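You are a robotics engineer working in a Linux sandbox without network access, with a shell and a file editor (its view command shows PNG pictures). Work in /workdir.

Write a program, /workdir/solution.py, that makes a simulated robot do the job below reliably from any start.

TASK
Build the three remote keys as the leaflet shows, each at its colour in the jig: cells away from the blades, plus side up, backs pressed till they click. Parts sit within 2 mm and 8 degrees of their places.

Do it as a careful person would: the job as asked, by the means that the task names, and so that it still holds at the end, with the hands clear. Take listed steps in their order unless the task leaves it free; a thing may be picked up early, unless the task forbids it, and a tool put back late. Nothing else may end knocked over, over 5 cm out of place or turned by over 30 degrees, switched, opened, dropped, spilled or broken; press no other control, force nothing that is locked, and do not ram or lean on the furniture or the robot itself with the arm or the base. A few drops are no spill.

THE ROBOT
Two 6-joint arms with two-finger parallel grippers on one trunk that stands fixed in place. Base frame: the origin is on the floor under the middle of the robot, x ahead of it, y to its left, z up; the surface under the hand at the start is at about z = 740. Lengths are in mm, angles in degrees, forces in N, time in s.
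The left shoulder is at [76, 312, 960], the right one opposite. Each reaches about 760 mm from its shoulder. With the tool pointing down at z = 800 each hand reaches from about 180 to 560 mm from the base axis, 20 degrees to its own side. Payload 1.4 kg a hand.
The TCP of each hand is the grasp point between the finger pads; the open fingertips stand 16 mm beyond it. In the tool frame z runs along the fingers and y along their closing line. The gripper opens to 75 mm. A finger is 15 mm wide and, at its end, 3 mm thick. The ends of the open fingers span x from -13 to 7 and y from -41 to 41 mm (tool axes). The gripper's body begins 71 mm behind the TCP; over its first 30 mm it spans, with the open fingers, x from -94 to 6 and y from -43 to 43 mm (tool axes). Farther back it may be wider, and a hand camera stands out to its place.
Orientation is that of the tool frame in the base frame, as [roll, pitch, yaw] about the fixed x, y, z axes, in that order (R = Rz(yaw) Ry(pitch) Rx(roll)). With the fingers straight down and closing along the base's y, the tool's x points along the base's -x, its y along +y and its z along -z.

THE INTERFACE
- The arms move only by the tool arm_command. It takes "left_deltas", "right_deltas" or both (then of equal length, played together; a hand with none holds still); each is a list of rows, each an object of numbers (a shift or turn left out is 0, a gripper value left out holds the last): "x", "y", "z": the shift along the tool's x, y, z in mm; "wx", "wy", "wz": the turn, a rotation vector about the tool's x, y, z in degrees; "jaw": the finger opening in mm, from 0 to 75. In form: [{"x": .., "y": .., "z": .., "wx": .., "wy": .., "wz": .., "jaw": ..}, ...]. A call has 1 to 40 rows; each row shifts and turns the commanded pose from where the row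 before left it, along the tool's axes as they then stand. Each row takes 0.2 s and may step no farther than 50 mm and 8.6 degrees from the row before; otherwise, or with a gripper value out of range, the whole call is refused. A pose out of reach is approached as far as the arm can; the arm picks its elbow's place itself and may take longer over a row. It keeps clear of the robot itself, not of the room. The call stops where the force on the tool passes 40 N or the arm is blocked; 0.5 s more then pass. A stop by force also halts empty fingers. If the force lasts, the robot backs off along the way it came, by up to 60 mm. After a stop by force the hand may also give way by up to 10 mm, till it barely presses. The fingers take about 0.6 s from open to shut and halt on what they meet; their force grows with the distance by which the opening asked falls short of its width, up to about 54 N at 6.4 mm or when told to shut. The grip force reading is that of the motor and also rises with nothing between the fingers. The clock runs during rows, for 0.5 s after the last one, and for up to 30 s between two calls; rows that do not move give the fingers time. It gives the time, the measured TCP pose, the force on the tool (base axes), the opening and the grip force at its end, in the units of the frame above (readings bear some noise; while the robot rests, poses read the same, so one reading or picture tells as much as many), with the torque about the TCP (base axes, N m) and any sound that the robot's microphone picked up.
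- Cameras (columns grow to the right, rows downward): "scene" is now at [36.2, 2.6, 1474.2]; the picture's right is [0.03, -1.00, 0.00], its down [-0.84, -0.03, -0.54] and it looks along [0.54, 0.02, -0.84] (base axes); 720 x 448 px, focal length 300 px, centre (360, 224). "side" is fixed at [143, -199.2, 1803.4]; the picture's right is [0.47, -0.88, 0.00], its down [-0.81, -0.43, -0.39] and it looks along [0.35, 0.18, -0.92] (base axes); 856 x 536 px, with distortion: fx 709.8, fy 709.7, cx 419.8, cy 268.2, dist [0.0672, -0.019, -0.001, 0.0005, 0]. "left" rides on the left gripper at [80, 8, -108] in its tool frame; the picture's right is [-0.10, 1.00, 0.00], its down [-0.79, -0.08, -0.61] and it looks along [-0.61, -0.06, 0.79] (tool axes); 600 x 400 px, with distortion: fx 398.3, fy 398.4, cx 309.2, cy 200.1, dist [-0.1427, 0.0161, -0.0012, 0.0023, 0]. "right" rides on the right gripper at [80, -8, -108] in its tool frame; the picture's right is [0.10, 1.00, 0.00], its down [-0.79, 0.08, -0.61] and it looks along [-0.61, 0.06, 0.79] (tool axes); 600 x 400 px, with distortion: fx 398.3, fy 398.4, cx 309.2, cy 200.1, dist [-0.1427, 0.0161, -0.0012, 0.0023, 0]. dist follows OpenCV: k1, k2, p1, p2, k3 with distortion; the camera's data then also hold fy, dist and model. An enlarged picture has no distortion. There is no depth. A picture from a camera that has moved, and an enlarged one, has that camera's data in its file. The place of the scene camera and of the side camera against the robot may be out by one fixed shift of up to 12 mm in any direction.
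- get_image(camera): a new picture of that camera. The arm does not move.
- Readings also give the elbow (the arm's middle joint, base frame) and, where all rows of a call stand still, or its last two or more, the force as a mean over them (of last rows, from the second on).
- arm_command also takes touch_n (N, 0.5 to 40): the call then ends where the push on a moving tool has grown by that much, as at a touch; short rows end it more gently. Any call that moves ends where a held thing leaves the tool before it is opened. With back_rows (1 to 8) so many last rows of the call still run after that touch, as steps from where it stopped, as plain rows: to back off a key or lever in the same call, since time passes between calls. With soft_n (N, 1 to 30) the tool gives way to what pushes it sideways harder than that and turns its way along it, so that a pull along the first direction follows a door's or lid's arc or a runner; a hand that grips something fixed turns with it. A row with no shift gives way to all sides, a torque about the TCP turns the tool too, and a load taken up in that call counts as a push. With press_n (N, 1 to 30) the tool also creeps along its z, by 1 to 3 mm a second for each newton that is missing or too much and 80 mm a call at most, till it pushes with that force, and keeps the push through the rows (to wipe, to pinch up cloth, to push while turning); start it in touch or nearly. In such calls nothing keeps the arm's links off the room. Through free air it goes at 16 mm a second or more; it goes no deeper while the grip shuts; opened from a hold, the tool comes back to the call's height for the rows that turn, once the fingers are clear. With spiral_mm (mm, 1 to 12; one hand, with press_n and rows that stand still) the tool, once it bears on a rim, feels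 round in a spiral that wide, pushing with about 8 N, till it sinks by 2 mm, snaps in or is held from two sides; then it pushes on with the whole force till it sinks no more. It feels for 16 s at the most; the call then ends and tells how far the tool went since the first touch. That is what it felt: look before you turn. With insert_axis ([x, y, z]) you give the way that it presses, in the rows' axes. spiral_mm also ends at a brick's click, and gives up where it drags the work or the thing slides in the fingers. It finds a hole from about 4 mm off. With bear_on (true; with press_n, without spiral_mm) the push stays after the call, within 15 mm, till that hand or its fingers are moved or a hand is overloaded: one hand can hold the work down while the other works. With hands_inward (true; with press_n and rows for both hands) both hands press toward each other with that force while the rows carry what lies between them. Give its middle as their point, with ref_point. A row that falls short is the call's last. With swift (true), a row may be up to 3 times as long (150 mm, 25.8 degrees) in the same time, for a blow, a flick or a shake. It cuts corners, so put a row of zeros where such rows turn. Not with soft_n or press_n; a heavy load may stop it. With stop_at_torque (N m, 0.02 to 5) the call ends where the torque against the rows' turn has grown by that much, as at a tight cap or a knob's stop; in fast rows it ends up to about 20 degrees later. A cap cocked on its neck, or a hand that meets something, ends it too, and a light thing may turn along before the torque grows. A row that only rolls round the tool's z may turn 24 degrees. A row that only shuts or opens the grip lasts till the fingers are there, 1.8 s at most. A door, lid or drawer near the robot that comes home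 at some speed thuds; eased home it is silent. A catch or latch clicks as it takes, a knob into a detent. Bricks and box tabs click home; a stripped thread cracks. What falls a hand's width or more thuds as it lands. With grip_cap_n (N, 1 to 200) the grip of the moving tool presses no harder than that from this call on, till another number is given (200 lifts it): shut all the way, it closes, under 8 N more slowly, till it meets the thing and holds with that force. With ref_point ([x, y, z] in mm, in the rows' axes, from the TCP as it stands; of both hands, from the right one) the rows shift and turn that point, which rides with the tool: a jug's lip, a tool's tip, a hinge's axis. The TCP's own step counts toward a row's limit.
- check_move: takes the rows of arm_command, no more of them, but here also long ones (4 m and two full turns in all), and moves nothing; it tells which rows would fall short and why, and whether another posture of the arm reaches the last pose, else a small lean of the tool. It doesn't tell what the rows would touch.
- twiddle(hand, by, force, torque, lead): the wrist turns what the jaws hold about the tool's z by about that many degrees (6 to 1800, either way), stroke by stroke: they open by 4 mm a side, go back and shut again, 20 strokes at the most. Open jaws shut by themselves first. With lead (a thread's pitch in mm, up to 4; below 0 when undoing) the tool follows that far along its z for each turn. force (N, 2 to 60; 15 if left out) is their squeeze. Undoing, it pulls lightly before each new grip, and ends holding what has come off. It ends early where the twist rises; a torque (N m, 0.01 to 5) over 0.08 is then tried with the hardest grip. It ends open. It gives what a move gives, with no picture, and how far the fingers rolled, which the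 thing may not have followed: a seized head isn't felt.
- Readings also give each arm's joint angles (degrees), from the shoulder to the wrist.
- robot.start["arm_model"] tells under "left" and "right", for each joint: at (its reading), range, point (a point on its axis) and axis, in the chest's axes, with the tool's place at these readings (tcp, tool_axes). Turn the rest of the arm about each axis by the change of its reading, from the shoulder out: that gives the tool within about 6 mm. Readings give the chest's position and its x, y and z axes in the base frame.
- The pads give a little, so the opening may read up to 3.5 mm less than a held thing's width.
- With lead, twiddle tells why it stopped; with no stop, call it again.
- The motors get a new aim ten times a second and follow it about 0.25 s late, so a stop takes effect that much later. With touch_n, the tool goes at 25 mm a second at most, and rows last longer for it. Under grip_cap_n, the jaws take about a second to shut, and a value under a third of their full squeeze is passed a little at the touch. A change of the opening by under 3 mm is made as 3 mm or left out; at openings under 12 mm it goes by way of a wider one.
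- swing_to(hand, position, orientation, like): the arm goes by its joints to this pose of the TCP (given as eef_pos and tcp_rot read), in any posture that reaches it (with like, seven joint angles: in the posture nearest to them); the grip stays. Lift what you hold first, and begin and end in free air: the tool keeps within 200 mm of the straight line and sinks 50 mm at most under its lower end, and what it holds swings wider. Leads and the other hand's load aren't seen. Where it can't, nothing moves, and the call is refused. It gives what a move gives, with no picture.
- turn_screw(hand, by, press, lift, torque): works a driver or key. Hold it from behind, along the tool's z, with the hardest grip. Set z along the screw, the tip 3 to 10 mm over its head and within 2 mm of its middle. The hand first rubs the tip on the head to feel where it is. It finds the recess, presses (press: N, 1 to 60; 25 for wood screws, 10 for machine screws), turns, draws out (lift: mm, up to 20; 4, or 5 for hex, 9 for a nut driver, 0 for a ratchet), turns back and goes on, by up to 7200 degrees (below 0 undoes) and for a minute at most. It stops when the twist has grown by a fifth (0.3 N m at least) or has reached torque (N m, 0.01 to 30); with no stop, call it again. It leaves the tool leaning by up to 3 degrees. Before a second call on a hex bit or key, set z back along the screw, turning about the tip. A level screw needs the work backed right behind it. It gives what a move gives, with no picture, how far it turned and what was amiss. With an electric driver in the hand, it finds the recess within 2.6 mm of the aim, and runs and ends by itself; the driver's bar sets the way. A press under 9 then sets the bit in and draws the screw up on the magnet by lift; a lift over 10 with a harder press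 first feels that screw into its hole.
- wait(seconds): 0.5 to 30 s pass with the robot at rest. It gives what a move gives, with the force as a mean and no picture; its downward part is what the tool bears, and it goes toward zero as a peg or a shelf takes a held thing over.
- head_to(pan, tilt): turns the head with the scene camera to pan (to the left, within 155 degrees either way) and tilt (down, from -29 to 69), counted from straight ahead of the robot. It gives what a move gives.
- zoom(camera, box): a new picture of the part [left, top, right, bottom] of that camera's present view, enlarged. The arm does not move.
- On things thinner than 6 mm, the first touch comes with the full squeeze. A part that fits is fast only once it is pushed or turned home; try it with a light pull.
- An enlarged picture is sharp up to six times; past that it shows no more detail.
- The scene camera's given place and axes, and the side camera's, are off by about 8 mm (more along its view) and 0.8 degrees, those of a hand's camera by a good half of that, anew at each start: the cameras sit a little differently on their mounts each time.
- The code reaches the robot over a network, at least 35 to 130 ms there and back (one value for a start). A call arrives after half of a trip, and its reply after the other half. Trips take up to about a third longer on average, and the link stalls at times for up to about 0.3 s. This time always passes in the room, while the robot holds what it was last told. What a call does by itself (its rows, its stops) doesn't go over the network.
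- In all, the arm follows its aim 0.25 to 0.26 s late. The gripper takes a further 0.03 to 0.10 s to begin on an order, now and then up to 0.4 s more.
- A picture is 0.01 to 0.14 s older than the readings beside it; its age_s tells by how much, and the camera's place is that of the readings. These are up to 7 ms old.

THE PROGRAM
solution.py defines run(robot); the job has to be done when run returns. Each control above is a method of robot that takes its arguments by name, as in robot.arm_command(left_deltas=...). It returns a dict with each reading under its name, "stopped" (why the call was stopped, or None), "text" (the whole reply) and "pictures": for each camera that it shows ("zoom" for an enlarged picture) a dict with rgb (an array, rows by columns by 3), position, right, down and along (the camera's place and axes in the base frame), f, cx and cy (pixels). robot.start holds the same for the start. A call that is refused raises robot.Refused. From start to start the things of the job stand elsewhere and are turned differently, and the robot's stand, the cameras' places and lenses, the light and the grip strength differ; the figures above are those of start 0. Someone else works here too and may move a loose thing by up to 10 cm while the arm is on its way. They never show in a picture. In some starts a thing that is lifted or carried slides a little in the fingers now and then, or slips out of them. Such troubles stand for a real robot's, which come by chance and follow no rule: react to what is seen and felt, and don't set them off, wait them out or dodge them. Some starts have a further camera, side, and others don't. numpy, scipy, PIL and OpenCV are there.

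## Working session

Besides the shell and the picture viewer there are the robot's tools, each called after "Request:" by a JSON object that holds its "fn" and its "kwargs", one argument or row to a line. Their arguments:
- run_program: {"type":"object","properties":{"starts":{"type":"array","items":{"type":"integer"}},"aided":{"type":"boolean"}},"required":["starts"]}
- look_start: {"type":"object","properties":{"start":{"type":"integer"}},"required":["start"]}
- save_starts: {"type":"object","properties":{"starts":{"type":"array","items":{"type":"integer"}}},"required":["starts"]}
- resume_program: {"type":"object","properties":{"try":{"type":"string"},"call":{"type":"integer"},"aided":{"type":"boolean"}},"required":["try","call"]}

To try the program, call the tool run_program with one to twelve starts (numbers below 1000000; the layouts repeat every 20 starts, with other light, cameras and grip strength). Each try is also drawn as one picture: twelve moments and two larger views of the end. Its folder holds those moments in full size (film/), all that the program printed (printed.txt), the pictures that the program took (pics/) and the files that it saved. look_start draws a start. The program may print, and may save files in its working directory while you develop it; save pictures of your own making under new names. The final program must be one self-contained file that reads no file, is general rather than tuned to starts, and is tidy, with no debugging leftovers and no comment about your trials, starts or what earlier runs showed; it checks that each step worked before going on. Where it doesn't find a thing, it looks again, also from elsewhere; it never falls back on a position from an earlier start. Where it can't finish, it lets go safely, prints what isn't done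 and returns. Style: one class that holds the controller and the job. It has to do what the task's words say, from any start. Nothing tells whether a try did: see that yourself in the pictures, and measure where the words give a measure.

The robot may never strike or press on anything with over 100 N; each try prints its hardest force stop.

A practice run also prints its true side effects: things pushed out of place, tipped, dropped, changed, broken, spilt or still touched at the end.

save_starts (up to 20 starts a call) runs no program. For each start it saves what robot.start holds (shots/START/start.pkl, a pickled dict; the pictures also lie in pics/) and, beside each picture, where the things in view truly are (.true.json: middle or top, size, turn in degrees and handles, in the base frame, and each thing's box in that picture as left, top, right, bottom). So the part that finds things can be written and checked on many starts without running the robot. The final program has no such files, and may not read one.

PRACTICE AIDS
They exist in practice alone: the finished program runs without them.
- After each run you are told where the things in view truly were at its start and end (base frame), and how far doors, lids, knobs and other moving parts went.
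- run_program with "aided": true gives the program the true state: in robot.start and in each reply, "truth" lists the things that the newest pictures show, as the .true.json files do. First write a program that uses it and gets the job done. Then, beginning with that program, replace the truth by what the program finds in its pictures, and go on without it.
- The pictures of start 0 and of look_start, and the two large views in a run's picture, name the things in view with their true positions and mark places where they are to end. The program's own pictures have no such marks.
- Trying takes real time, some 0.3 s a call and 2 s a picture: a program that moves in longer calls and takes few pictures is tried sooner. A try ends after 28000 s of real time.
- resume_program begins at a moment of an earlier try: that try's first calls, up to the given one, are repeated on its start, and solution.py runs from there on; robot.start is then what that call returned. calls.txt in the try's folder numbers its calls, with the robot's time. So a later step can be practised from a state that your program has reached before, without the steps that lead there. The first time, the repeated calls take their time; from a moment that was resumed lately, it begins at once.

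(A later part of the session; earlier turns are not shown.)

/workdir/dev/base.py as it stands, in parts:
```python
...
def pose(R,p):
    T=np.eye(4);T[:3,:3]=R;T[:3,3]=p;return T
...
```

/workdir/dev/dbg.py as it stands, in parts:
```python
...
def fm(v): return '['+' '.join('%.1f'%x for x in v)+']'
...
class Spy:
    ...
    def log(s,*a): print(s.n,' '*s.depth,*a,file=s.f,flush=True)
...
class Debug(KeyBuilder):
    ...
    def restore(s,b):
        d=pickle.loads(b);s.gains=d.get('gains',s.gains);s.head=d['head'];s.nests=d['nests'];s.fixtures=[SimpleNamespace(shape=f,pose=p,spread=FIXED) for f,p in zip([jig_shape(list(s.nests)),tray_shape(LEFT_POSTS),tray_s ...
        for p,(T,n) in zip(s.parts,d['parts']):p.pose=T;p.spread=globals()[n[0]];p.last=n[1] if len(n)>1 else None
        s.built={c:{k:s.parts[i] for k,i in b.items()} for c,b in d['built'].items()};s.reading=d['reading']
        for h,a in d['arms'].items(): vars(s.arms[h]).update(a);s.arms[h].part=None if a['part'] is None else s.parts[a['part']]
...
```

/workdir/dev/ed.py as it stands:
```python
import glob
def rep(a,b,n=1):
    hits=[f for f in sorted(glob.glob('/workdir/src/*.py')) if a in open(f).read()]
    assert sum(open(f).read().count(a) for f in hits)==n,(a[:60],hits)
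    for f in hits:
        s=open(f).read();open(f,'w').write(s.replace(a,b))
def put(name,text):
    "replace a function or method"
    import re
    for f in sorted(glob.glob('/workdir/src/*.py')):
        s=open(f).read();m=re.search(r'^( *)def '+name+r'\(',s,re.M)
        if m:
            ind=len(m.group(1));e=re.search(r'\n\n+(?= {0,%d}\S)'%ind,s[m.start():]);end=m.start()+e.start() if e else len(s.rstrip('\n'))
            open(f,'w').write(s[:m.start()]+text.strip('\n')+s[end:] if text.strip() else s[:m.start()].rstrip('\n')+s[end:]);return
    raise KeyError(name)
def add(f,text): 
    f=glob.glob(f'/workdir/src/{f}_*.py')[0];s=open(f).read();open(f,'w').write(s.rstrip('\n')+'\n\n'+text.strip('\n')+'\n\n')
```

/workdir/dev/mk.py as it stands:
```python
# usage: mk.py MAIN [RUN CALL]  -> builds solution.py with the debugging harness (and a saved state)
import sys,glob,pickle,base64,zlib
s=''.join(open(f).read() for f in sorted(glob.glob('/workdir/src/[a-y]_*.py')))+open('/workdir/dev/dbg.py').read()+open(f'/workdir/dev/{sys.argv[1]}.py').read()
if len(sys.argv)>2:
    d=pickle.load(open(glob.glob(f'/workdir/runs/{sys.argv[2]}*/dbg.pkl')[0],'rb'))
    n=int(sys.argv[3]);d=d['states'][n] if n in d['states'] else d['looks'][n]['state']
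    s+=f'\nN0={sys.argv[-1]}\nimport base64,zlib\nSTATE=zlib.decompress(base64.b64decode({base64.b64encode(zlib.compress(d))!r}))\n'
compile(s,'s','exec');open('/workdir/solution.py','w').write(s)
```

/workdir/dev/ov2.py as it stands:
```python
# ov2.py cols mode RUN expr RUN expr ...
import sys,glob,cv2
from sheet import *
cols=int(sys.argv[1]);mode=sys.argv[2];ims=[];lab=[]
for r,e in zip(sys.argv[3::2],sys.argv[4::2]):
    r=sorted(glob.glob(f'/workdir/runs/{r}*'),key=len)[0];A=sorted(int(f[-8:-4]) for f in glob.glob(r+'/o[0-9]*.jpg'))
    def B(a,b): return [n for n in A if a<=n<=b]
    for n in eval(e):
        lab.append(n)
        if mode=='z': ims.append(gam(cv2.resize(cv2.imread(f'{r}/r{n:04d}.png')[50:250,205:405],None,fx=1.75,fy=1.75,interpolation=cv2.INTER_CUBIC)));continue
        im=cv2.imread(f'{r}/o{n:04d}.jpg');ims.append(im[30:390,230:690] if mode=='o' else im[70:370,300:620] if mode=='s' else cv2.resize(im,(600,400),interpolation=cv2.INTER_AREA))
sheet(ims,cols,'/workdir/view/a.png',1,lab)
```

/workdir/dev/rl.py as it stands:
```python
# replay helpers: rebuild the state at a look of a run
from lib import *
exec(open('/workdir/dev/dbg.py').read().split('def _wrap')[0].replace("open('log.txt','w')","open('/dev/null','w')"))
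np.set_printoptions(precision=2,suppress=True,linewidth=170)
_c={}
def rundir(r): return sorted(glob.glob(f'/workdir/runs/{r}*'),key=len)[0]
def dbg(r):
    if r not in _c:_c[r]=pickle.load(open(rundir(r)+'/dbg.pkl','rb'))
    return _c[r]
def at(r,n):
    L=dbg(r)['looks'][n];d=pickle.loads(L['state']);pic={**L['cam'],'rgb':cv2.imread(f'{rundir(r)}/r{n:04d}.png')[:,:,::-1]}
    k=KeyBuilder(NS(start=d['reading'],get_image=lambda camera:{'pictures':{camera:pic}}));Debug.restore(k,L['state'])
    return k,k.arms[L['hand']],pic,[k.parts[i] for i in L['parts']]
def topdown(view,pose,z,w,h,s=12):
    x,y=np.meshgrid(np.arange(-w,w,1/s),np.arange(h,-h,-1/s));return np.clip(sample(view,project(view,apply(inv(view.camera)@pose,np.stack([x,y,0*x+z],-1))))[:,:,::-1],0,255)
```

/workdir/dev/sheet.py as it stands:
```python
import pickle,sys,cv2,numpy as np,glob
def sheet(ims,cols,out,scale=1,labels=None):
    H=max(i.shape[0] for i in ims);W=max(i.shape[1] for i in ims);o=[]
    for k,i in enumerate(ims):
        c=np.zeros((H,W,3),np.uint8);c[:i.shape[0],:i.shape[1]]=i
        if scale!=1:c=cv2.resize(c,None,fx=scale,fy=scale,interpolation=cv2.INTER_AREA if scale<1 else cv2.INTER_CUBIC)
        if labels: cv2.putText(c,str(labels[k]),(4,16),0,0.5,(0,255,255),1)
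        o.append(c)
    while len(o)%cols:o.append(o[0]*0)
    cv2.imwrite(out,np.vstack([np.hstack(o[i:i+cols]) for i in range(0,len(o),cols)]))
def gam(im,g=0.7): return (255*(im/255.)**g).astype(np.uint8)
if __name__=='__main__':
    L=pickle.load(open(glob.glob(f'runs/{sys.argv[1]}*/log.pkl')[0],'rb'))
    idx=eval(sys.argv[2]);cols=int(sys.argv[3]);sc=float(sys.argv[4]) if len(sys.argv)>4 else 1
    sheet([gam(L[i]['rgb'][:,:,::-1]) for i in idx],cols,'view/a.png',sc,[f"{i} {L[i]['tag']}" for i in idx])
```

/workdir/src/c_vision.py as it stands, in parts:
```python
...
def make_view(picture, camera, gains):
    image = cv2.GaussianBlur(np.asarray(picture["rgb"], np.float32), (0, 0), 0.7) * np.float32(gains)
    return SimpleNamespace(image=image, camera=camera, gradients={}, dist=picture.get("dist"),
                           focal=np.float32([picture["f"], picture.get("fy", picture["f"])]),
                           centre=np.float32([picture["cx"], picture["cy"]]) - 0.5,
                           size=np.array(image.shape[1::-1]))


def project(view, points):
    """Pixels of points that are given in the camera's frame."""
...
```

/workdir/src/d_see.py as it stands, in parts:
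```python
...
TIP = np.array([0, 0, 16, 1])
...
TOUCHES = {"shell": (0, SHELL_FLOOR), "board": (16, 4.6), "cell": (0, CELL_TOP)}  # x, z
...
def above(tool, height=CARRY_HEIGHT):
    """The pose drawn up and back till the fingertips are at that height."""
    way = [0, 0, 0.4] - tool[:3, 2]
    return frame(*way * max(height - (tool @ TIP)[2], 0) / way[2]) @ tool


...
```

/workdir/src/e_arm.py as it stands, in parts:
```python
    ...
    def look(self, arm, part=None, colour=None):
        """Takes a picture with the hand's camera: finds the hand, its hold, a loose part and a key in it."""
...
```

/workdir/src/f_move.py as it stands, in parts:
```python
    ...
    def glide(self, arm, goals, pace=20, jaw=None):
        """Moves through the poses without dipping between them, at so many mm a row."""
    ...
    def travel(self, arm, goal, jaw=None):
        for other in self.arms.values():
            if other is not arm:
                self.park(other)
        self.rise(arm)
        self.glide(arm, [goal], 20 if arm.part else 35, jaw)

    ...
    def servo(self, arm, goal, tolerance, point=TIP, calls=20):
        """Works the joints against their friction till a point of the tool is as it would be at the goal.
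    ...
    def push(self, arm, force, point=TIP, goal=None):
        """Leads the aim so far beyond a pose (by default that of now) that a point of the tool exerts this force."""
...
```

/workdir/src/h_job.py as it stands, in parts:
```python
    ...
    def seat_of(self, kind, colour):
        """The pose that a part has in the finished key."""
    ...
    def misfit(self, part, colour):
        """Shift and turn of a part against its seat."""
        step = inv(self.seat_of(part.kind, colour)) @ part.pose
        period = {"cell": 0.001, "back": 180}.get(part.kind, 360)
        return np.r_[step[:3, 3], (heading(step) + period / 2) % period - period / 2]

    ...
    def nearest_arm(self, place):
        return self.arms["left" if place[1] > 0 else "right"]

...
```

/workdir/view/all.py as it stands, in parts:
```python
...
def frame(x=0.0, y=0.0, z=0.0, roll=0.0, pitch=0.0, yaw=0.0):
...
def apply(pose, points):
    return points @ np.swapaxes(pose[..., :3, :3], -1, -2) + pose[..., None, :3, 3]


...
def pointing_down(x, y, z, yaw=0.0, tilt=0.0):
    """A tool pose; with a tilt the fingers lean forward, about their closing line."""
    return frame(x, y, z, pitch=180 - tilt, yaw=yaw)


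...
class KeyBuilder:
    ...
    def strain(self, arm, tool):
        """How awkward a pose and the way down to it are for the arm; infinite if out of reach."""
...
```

```bash
cd /workdir; for r in 023_start17 023_start15; do echo == $r; dev/sm $r | cut -c1-500; done
```

```text
== 023_start17
16 FIT_PART shell red|47 [-.7 .7 0 -.1 .1] [-.7 .7 0] .99 .99
47 shell white|76 [-.1 0 -.8 .2 .4] [-.8 .6 0] .95 .95
76 shell blue|90 SD left |132 [-1.4 -.9 .9 0 .8] [-.6 -.5 -.2] .92 .92
132 board red|174 [-.7 .8 -.3 -.1 .3] [-.9 .6 .1] .83 .86
174 board white|208 [-1.4 .3 .7 .4 .3] [-.7 .7 .2] .89 .85
208 board blue|239 [.5 .8 -.8 .1 .5] [-.1 .5 .4] .86 .89
239 cell red|287 [-.5 -.4 1.0 0 11.8] [-.2 -.5 0] .61 1.00|287 N|297 rubbed 2.0 [5.2 3.2 -.2]|301 [-1.8 1.2 1.9 0 3.5] [-.6 .3 0] .95 .98
301 cell white|338 [.2 -.2 .3 0 8.2] [-.2 .3 0] .68 1.00|338 N|365 rubbed 1.5 [3.2 -4.1 .3]|369 [.1 .2 .5 0 5.7] [.3 .1 0] .71 .97|369 N|377 rubbed 2.0 [3.4 -4.7 -.2]|381 [-.4 -.1 .9 0 4.3] [0 .1 0] .72 .99|381 N|389 rubbed 1.5 [.7 -2.5 .2]|393 [-.4 -.2 1.2 0 3.7] [.1 0 0] .73 .99|404 ! pick the fingers have missed a cell
414 cell white|416 [-.1 .3 .6 0 4.9] [.5 .6 0] .64 .97|416 N|424 rubbed 1.5 [-5.7 -7.8 -1.6]|428 [0 .3 .7 0 4.2] [0 .1 0] .70 .98|428 N|437 rubbed 1.5 [1.4 -4.3 0]|441 [-.4 -.3 1.0 0 3.5] [.1 0 0] .77 1.00|441 N|450 rubbed 2.0 [1.9 -3.2 -.4]|454 [.7 .5 -.3 0 4.6] [.3 .2 0] .71 1.00|465 ! pick the fingers have missed a cell
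475 cell white|477 [.2 .2 .4 0 4.5] [0 .1 0] .69 .99|477 N|490 rubbed 1.5 [-7.3 -6.4 -1.5]|494 [-.6 -.1 1.1 0 3.9] [-.1 .1 0] .70 1.00|494 N|502 rubbed 1.5 [1.4 -2.7 -.1]|506 [-.4 -.3 1.0 0 3.8] [.2 0 0] .73 1.00|506 N|518 rubbed 2.0 [-10.4 -13.2 -2.3]|522 [-.2 0 .5 0 3.4] [-.2 -.1 0] .69 1.00|545 ! pick the fingers have missed a cell
555 cell white|557 [0 .2 .5 0 4.2] [.2 .3 0] .76 .99|557 N|565 rubbed 2.0 [-3.7 -9.5 -1.3]|569 [.3 .4 .2 0 3.5] [.3 .3 0] .79 .98
569 cell blue|624 [.1 -.2 -.8 0 2.0] [-.9 .8 0] .99 1.00
624 back red|676 SOUND heard: snap |676 pressed 11 [-2.7 -1.8 8.9]
681 back white|723 SOUND heard: snap |723 pressed 14 [2.7 2.6 13.1]
728 back blue|759 SOUND heard: snap |759 pressed 11 [-.9 -.2 11.1]|
== 023_start15
16 FIT_PART shell red|47 [-.9 .8 .7 -.3 .8] [-.6 .6 -.1] .89 .90
47 shell white|75 [-.5 .3 -.3 .1 .1] [-.7 .4 .1] .96 .96
75 shell blue|118 [-.3 .2 -.6 .1 0] [-.7 .5 .1] .98 .99
118 board red|153 [.4 .4 -1.3 -.2 .7] [-.6 -.8 .1] .86 .86
153 board white|189 [3.4 3.4 .1 -.6 11.3] [2.4 2.5 .4] .34 .92|189 N|201 rubbed 2.0 [-8.3 -7.8 -1.0]|205 [2.0 .8 -1.3 .1 9.2] [1.1 .4 -3.4] .51 .85|205 N|213 rubbed 2.0 [-6.9 -6.7 -1.9]|217 [-.1 -.3 -1.1 .8 .8] [-.7 .1 .3] .87 .88
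217 board blue|253 [2.2 1.9 2.8 .3 10.3] [2.9 2.3 .2] .32 .93|253 N|262 rubbed 2.0 [-11.7 -9.4 -5.7]|266 [.5 1.0 -1.6 -1.0 .9] [-.5 .3 -.6] .83 .88
266 cell red|313 [-.3 .2 1.6 0 1.8] [.5 -.2 0] .99 1.00
313 cell white|356 [-1.2 .8 1.1 0 2.5] [-.5 .3 0] .97 .97
356 cell blue|437 [.2 .1 3.0 0 1.7] [2.1 -1.7 0] .97 .99|437 N|449 rubbed 2.5 [2.1 1.8 -.2]|453 [.5 -.3 1.6 0 3.5] [1.1 .1 0] .87 1.00|453 N|460 rubbed 1.5 [-3.1 -1.9 -.6]|464 [.9 -.2 .7 0 3.6] [.9 -.2 0] .83 1.00
464 back red|477 SD right |517 SOUND heard: snap |517 pressed 17 [.3 -1.1 14.0]
522 back white|562 SOUND heard: snap |562 pressed 11 [5.0 3.9 10.4]
567 back blue|602 SOUND heard: snap |602 pressed 11 [-5.0 -3.2 9.3]|
```

View /workdir/runs/023_start17/film.png

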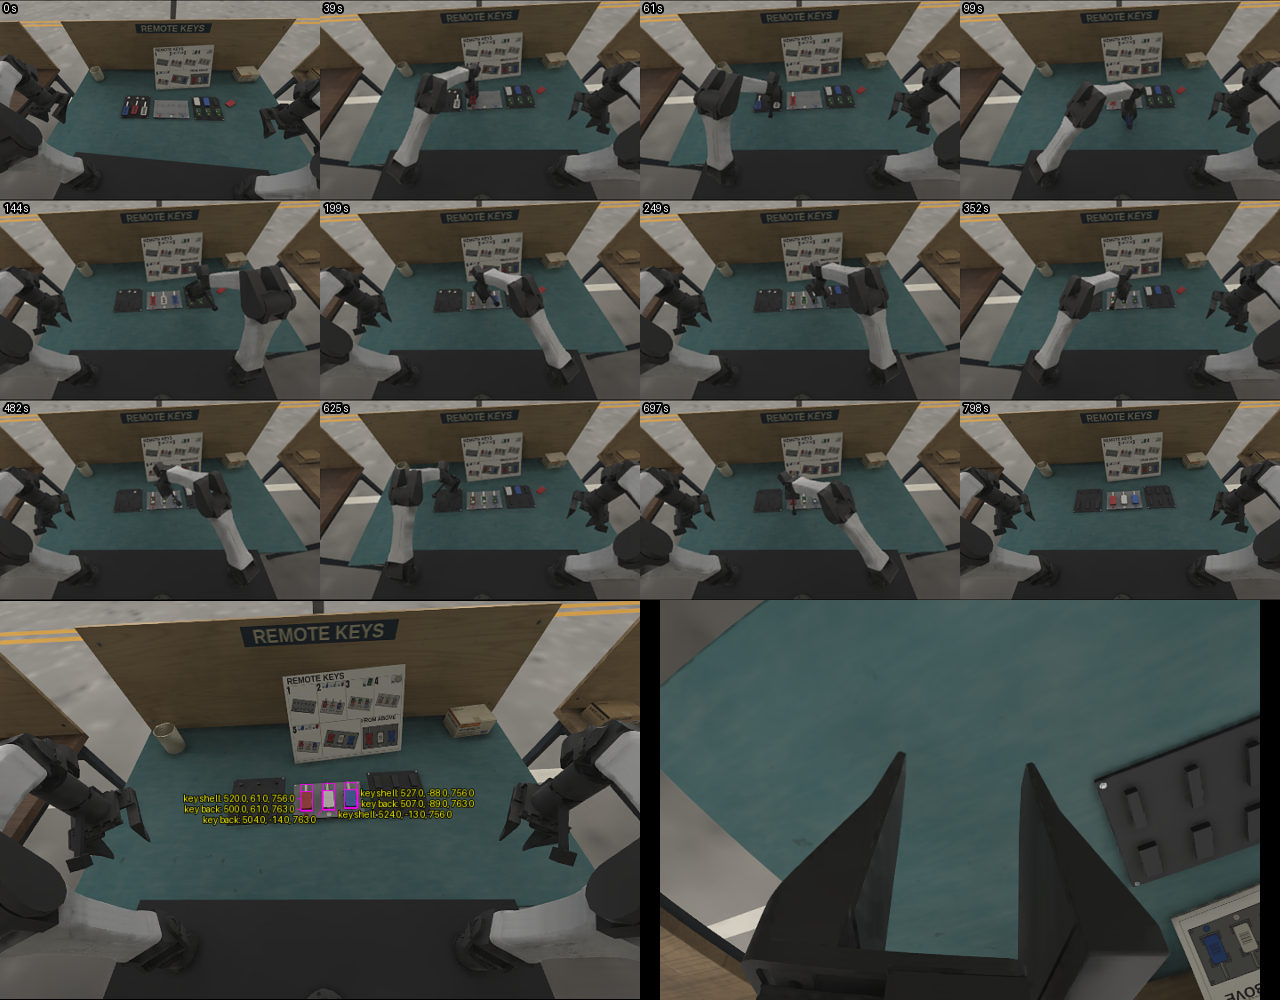

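```bash
cd /workdir/dev && cat > zz.py <<'E'
# zz.py cols radius kind colour RUN n n n ... : crops round a seat
from rl import *
cols,rad=int(sys.argv[1]),int(sys.argv[2]);ims=[];lab=[]
for a in sys.argv[3:]:
    r,kind,colour,ns=a.split(':')
    for n in map(int,ns.split(',')):
        k,arm,pic,P=at(r,n);v=make_view(pic,dbg(r)['looks'][n]['tool']@arm.mount,1)
        T=k.parts[int(colour)].pose if colour.isdigit() else k.seat_of(kind,colour)
        u=project(v,apply(inv(v.camera)@T,np.array([[0,0,3.]])))[0]
        im=cv2.getRectSubPix(np.ascontiguousarray(pic['rgb'][:,:,::-1]),(2*rad,2*rad),tuple(map(float,u.round())))
        ims.append(gam(cv2.resize(im,(280,280),interpolation=cv2.INTER_CUBIC)));lab.append(n)
sheet(ims,cols,'/workdir/view/a.png',1,lab)
E
python3 zz.py 4 42 023_start17:cell:white:338,369,393,506 023_start17:cell:blue:624 023_start15:cell:blue:437,464 023_start15:cell:red:313; python3 - <<'E'
from rl import *
print([t for t in dbg('023_start17')['looks'][506]['truth'] if 'cell' in str(t)][:2])
E
```

```text
[{'name': 'coin cell', 'centre': [486.0, 62.0, 760.0], 'size': [20.0, 20.0, 3.0], 'yaw': -106.0, 'tilt': 1, 'foot_top_z': [758.0, 762.0]}, {'name': 'coin cell', 'centre': [490.0, -15.0, 761.0], 'size': [20.0, 20.0, 3.0], 'yaw': -99.0, 'tilt': 6, 'foot_top_z': [758.0, 764.0]}]
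```

View /workdir/view/a.png

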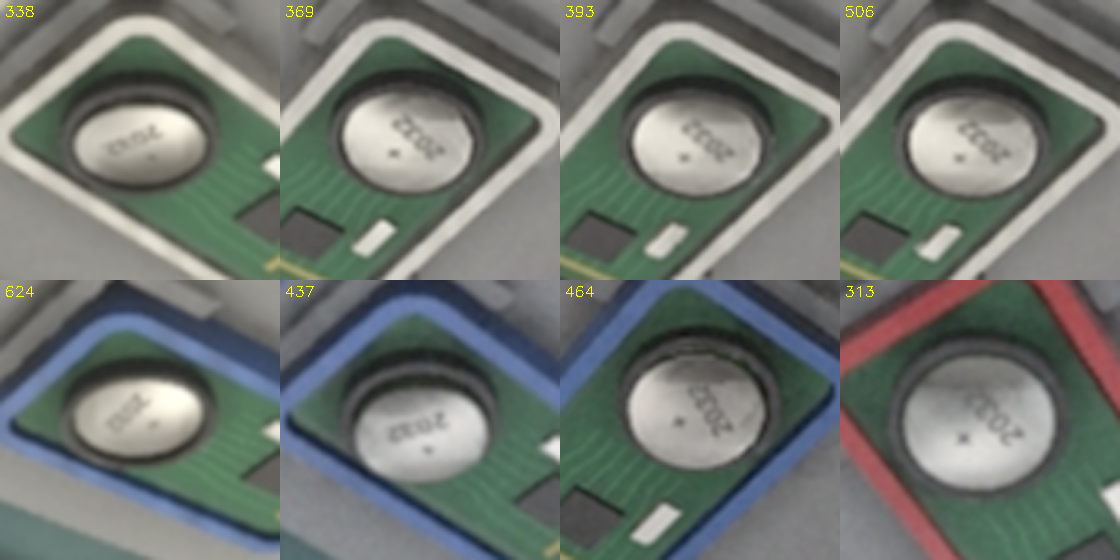

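```bash
cd /workdir/dev && cat > tr.py <<'E'
# tr.py RUN [kind]: true states of the parts near the nests over a run
from rl import *
def story(r,kind='cell'):
    D=dbg(r);S=pickle.loads(D['states'][max(D['states'])]);name={'cell':'coin cell','board':'circuit board','shell':'key shell','back':'key back'}[kind]
    for c,N in S['nests'].items():
        last=None;o=''
        for n,L in sorted(D['looks'].items()):
            for t in L['truth'] or []:
                d=(inv(N)@np.r_[t['centre'],1])[:3]
                if t['name']==name and abs(d[1])<30 and abs(d[0])<50 and t['centre'][2]<{'cell':766,'board':764,'shell':760,'back':766}[kind]:
                    s=(int(t['centre'][2]),t['tilt'])
                    if s!=last:o+=f' {n}:{s[0]}/{s[1]}'
                    last=s
        print(r,c,o)
if __name__=='__main__':
    for r in sys.argv[2:]:story(r,sys.argv[1])
E
python3 tr.py cell 023_start17 023_start15 017_start17 017_start0 015;python3 tr.py board 023_start17 023_start15
```

```text
023_start17 red  266:765/0 283:764/1 287:762/12 301:760/1
023_start17 white  338:761/8 369:761/6 402:760/6 416:761/6 463:760/6 477:761/6 543:761/9 557:761/6
023_start17 blue  624:760/0
023_start15 red  313:761/0 519:761/1 525:761/0
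023_start15 white  352:765/1 356:760/0 556:760/2 564:760/0
023_start15 blue  389:764/0 431:765/1 437:763/1 453:761/4 464:761/5 604:762/4
017_start17 red  360:760/0 863:765/1 866:760/1 871:760/0
017_start17 white  401:760/0
017_start17 blue  447:765/0 466:765/1 477:762/0 508:760/3
017_start0 red  373:761/0 385:761/3
017_start0 white  419:760/2
017_start0 blue 
015 red 
015 white  125:765/1 136:764/0 147:763/0 150:760/0 163:761/8 167:760/0 247:759/0 251:760/0
015 blue 
023_start17 red  167:760/3 174:759/0
023_start17 white  201:762/3 208:759/0 402:758/0 416:759/0 463:758/0 477:759/0 543:759/4 557:759/0
023_start17 blue  232:761/3 239:759/0
023_start15 red  146:762/2 153:759/0
023_start15 white  182:762/3 189:762/10 205:760/9 217:759/0 556:759/2 564:759/0
023_start15 blue  246:762/4 253:762/10 266:759/0 389:758/0 405:759/0 416:758/0 431:759/0
```

```bash
cd /workdir/dev && cat > x.py <<'E'
from ed import *
put('nudge','''
    def touch(self, part, arm):
        """Sets the shut fingers lightly on the part, and returns their point of touch."""
        spot = part.pose @ [TOUCHES[part.kind][0], 0, TOUCHES[part.kind][1], 1]
        tool = min((pointing_down(*spot[:3], yaw, tilt) @ frame(5.2 * (tilt > 0), 0, -TIP[2])
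                    for yaw in range(-60, 61, 15) for tilt in range(0, 46, 5)), key=lambda pose: self.strain(arm, pose))
        point = inv(tool) @ spot
        self.travel(arm, above(frame(z=10) @ tool), 0)
        self.glide(arm, [frame(z=14) @ tool], 10)
        self.look(arm)
        self.servo(arm, frame(z=3) @ tool, [1.2, 1.2, 1.2, 3, 3, 5], point)
        self.push(arm, [0, 0, -1], point, tool)
        self.push(arm, [0, 0, -4], point)
        return point

    def nudge(self, arm, part, colour):
        """Rubs a part that has stuck on the rim of its seat toward that seat."""
        gap = (self.seat_of(part.kind, colour) - part.pose)[:2, 3]
        along = np.r_[gap + 10 * part.pose[:2, 2], 0]
        along /= norm(along)
        point = self.touch(part, arm)
        start = self.tool(arm)
        for force in np.arange(1, 4, 0.4):
            self.push(arm, force * along - [0, 0, 4], point, frame(*along) @ self.tool(arm))
            if ((self.tool(arm) - start) @ point)[:3] @ along > norm(gap) + 1.5:
                break
        self.log("rubbed", "%.1f" % force, fm(((self.tool(arm) - start) @ point)[:3]))
        self.push(arm, [0, 0, 0])
''')
E
python3 x.py; cd ..; cat > dev/m2.py <<'E'
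def main(k):
    k.restore(STATE);part=min(k.parts[9:],key=lambda p:norm(k.misfit(p,'white')[:3]));arm=k.nearest_arm(part.pose[:3,3])
    pt=k.touch(part,arm)
    for f in (4,7,10,13,16,19,22,26,0):
        k.push(arm,[0,0,-f],pt);k.look(arm)
        print(f,fm((inv(k.seat_of('cell','white'))@k.tool(arm)@pt)[:3]),fm(k.reading[arm.hand+'_ft_force']),[(t['centre'][2],t['tilt'],t['foot_top_z']) for t in k.robot.truth if abs(t['centre'][1]+14)<9 and t['name'][0]=='c'])
E
python3 dev/mk.py m2 023_start17 381 381
```

```text
(no output)
```

Request:
{"fn": "resume_program", "kwargs": {
  "try": "023_start17",
  "call": 381,
  "aided": true
}}

```text
start 17: the program ran to its end; ended at 431 s after 24 calls; force stops 0; side effects: fob board is still touched; picture: runs/024_start17/film.png
truly, at the start (base frame, mm): key shell middle [500.0, 231.0, 759.0], turned -93.0 degrees; circuit board middle [493.0, -196.0, 759.0], turned -87.0 degrees; coin cell middle [580.0, 299.0, 757.0], turned -87.0 degrees; key shell middle [495.0, 168.0, 759.0], turned -89.0 degrees; circuit board middle [498.0, -258.0, 759.0], turned -86.0 degrees; coin cell middle [583.0, 235.0, 757.0], turned -87.0 degrees; key shell middle [488.0, 294.0, 759.0], turned -88.0 degrees; circuit board middle [500.0, -323.0, 759.0], turned -87.0 degrees; coin cell middle [586.0, 196.0, 748.0], turned -93.0 degrees; key back middle [591.0, -425.0, 744.0], turned -143.0 degrees; key back middle [583.0, -191.0, 754.0], turned -87.0 degrees; key back middle [586.0, -258.0, 754.0], turned -87.0 degrees
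truly, at the end (base frame, mm): key shell middle [521.0, 63.0, 756.0], turned -87.0 degrees; circuit board middle [502.0, 63.0, 759.0], turned -87.0 degrees; coin cell middle [486.0, 62.0, 760.0], turned -106.0 degrees; key shell middle [525.0, -13.0, 756.0], turned -87.0 degrees; circuit board middle [504.0, -15.0, 765.0], turned -88.0 degrees; coin cell middle [489.0, -15.0, 763.0], turned -99.0 degrees; key shell middle [527.0, -87.0, 756.0], turned -87.0 degrees; circuit board middle [507.0, -88.0, 759.0], turned -87.0 degrees; coin cell middle [586.0, 196.0, 748.0], turned -93.0 degrees; key back middle [591.0, -425.0, 744.0], turned -143.0 degrees; key back middle [583.0, -191.0, 754.0], turned -87.0 degrees; key back middle [586.0, -258.0, 754.0], turned -87.0 degrees; leaflet middle [809.0, -83.0, 873.0], turned -82.0 degrees
4 [-0.2 -0.6 6.6] [2.5 1.5 4.2] [(759.0, 2, [755.0, 764.0]), (761.0, 7, [757.0, 764.0])]
7 [-1.6 -0.6 6.3] [0.7 -0.2 6.5] [(764.0, 14, [753.0, 775.0]), (763.0, 19, [757.0, 769.0])]
10 [-1.7 -0.6 6.2] [3.0 2.8 9.4] [(765.0, 15, [753.0, 776.0]), (763.0, 19, [757.0, 769.0])]
13 [-1.6 -0.6 6.2] [0.7 1.9 13.8] [(765.0, 15, [753.0, 776.0]), (763.0, 19, [757.0, 769.0])]
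16 [-1.7 -0.6 6.2] [2.7 0.9 16.7] [(765.0, 15, [753.0, 776.0]), (763.0, 20, [757.0, 769.0])]
19 [-1.7 -0.6 6.2] [-2.1 0.0 18.4] [(765.0, 15, [753.0, 776.0]), (763.0, 20, [757.0, 769.0])]
22 [-1.8 -0.6 6.2] [-3.5 -0.7 20.7] [(765.0, 15, [753.0, 776.0]), (763.0, 20, [757.0, 769.0])]
26 [-1.9 -0.7 6.1] [-2.7 -1.6 24.7] [(765.0, 16, [753.0, 777.0]), (763.0, 19, [757.0, 769.0])]
0 [-1.8 -0.6 6.2] [1.0 0.9 0.9] [(765.0, 16, [753.0, 777.0]), (763.0, 19, [757.0, 769.0])]
```

```bash
cd /workdir && sed -i 's/@ frame(5.2 \* (tilt > 0), 0, -TIP\[2\])/@ frame(-5.2 * (tilt > 0), 0, -TIP[2])/' src/h_job.py && python3 dev/mk.py m2 023_start17 381 381
```

```text
(no output)
```

Request:
{"fn": "resume_program", "kwargs": {
  "try": "023_start17",
  "call": 381,
  "aided": true
}}

```text
start 17: the program ran to its end; ended at 433 s after 26 calls; force stops 0; side effects: fob cell is still touched; picture: runs/025_start17/film.png
truly, at the start (base frame, mm): key shell middle [500.0, 231.0, 759.0], turned -93.0 degrees; circuit board middle [493.0, -196.0, 759.0], turned -87.0 degrees; coin cell middle [580.0, 299.0, 757.0], turned -87.0 degrees; key shell middle [495.0, 168.0, 759.0], turned -89.0 degrees; circuit board middle [498.0, -258.0, 759.0], turned -86.0 degrees; coin cell middle [583.0, 235.0, 757.0], turned -87.0 degrees; key shell middle [488.0, 294.0, 759.0], turned -88.0 degrees; circuit board middle [500.0, -323.0, 759.0], turned -87.0 degrees; coin cell middle [586.0, 196.0, 748.0], turned -93.0 degrees; key back middle [591.0, -425.0, 744.0], turned -143.0 degrees; key back middle [583.0, -191.0, 754.0], turned -87.0 degrees; key back middle [586.0, -258.0, 754.0], turned -87.0 degrees
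truly, at the end (base frame, mm): key shell middle [521.0, 63.0, 756.0], turned -87.0 degrees; circuit board middle [502.0, 63.0, 759.0], turned -87.0 degrees; coin cell middle [486.0, 62.0, 760.0], turned -106.0 degrees; key shell middle [524.0, -13.0, 756.0], turned -87.0 degrees; circuit board middle [505.0, -15.0, 758.0], turned -87.0 degrees; coin cell middle [490.0, -15.0, 759.0], turned -100.0 degrees; key shell middle [527.0, -87.0, 756.0], turned -87.0 degrees; circuit board middle [507.0, -88.0, 759.0], turned -87.0 degrees; coin cell middle [586.0, 196.0, 748.0], turned -93.0 degrees; key back middle [591.0, -425.0, 744.0], turned -143.0 degrees; key back middle [583.0, -191.0, 754.0], turned -87.0 degrees; key back middle [586.0, -258.0, 754.0], turned -87.0 degrees; leaflet middle [809.0, -83.0, 873.0], turned -82.0 degrees
4 [-1.0 0.6 3.6] [-0.4 -0.4 3.5] [(758.0, 0, [755.0, 762.0]), (760.0, 2, [758.0, 762.0])]
7 [-0.9 0.7 3.3] [-0.5 0.4 6.2] [(758.0, 0, [755.0, 762.0]), (759.0, 0, [758.0, 761.0])]
10 [-0.9 0.7 3.2] [-2.6 -1.6 8.5] [(758.0, 0, [755.0, 762.0]), (759.0, 0, [758.0, 761.0])]
13 [-0.9 0.7 3.1] [2.4 2.2 12.8] [(758.0, 0, [755.0, 762.0]), (759.0, 0, [758.0, 761.0])]
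16 [-1.0 0.7 3.1] [0.0 -0.5 14.0] [(758.0, 0, [755.0, 762.0]), (759.0, 0, [758.0, 761.0])]
19 [-1.0 0.7 3.1] [1.0 1.6 17.6] [(758.0, 0, [755.0, 762.0]), (759.0, 0, [758.0, 761.0])]
22 [-1.0 0.7 3.0] [-1.8 -0.8 20.3] [(758.0, 0, [755.0, 762.0]), (759.0, 0, [758.0, 761.0])]
26 [-1.0 0.6 3.0] [0.7 0.9 23.8] [(758.0, 0, [755.0, 762.0]), (759.0, 0, [758.0, 761.0])]
0 [-0.8 0.8 3.2] [-5.3 -1.2 1.3] [(758.0, 0, [755.0, 762.0]), (759.0, 0, [758.0, 761.0])]
```

```bash
cd /workdir && dev/lg 023_start15 153 154 plan | tail -1; dev/lg 023_start15 176 189; dev/lg 023_start15 240 253; dev/lg 023_start15 140 153 tuck;  dev/lg 023_start17 132 239 tuck; cd dev; python3 ov2.py 4 z 023_start15 "B(178,189)+B(243,253)"
```

```text
153 plan 45 right turn 0 tool [432.1 -218.0 775.7 0 -15.0 30.2] w 24.8 0.4s
177 servo 2 left [0 -0.4 -1.4 0 0.1 0.0] F [0.7 1.0 -1.3]
178 look r cam 0.88/586/1 jump 0.7 0.1 held 0.67 [8.2 -7.3 -23.9 -7.8 13.8 -30.6] at [467.9 29.5 760.7 2.6 -1.1 0.4]
178 servo 0 left [0.0 0 -0.8 0 0.2 -0.1] F [0.7 1.0 -1.3]
181 servo 3 left [1.2 0.9 1.3 0.3 -0.3 -0.1] F [1.5 0.5 4.3]
182 look r cam 0.89/591/1 jump 0.4 0 held 0.69 [8.2 -7.4 -23.9 -7.8 13.9 -30.6] at [469.3 30.6 758.5 2.9 -1.5 0.4]
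183 tuck [2.1 1.7 3.4 3.1 -1.8 0.0]
184 tuck [0.7 0.7 3.0 3.0 -1.7 0.0]
185 LET_GO right 
186 jaw 26.3 26.6 0.0
189 look r cam 0.89/674/1 jump 0.9 0.2
189 SEATED? board [3.4 3.4 0.1 -0.6 11.3] flat [2.4 2.5 0.4] 0.34 0.92
189 NUDGE board4 white
241 servo 3 left [-0.5 -0.2 0.1 -0.2 0.2 -0.2] F [-3.3 -1.6 -0.2]
242 look r cam 0.83/434/1 jump 0.4 0.1 held 0.68 [11.6 10.7 -20.0 0.1 -0.2 45.3] at [467.9 -45.8 761.8 2.4 -1.0 0.1]
242 servo 0 left [-0.7 -0.6 0.3 -0.2 0.3 -0.3] F [-3.3 -1.6 -0.2]
245 servo 3 left [2.4 1.4 1.8 0.4 -0.3 -0.0] F [3.0 2.6 0.8]
246 look r cam 0.82/432/1 jump 0.7 0.1 held 0.66 [11.6 10.6 -20.0 0.1 -0.2 45.2] at [470.8 -43.7 758.6 3.0 -1.6 0.2]
247 tuck [2.3 1.6 3.2 3.0 -1.7 0.0]
248 tuck [0.4 0.7 3.2 3.1 -1.7 0.0]
249 LET_GO right 
250 jaw 26.3 26.3 0.1
253 look r cam 0.87/512/1 jump 1.2 0.3
253 SEATED? board [2.2 1.9 2.8 0.3 10.3] flat [2.9 2.3 0.2] 0.32 0.93
253 NUDGE board3 blue
147 tuck [-1.3 -1.3 0.3 2.3 -1.0 0.2]
148 tuck [-1.2 -1.3 0.3 2.7 -1.5 0.2]
168 tuck [-1.3 -2.6 0.2 2.2 -0.9 -0.1]
169 tuck [-1.8 -2.3 0.4 2.4 -1.4 -0.1]
202 tuck [1.6 0.8 2.7 2.7 -1.8 -0.0]
203 tuck [-0.9 -3.3 0.9 2.4 -1.3 -0.1]
233 tuck [-1.5 -0.3 -0.5 2.6 -1.1 0.1]
234 tuck [-1.3 -1.7 -0.6 2.5 -1.1 0.0]
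```

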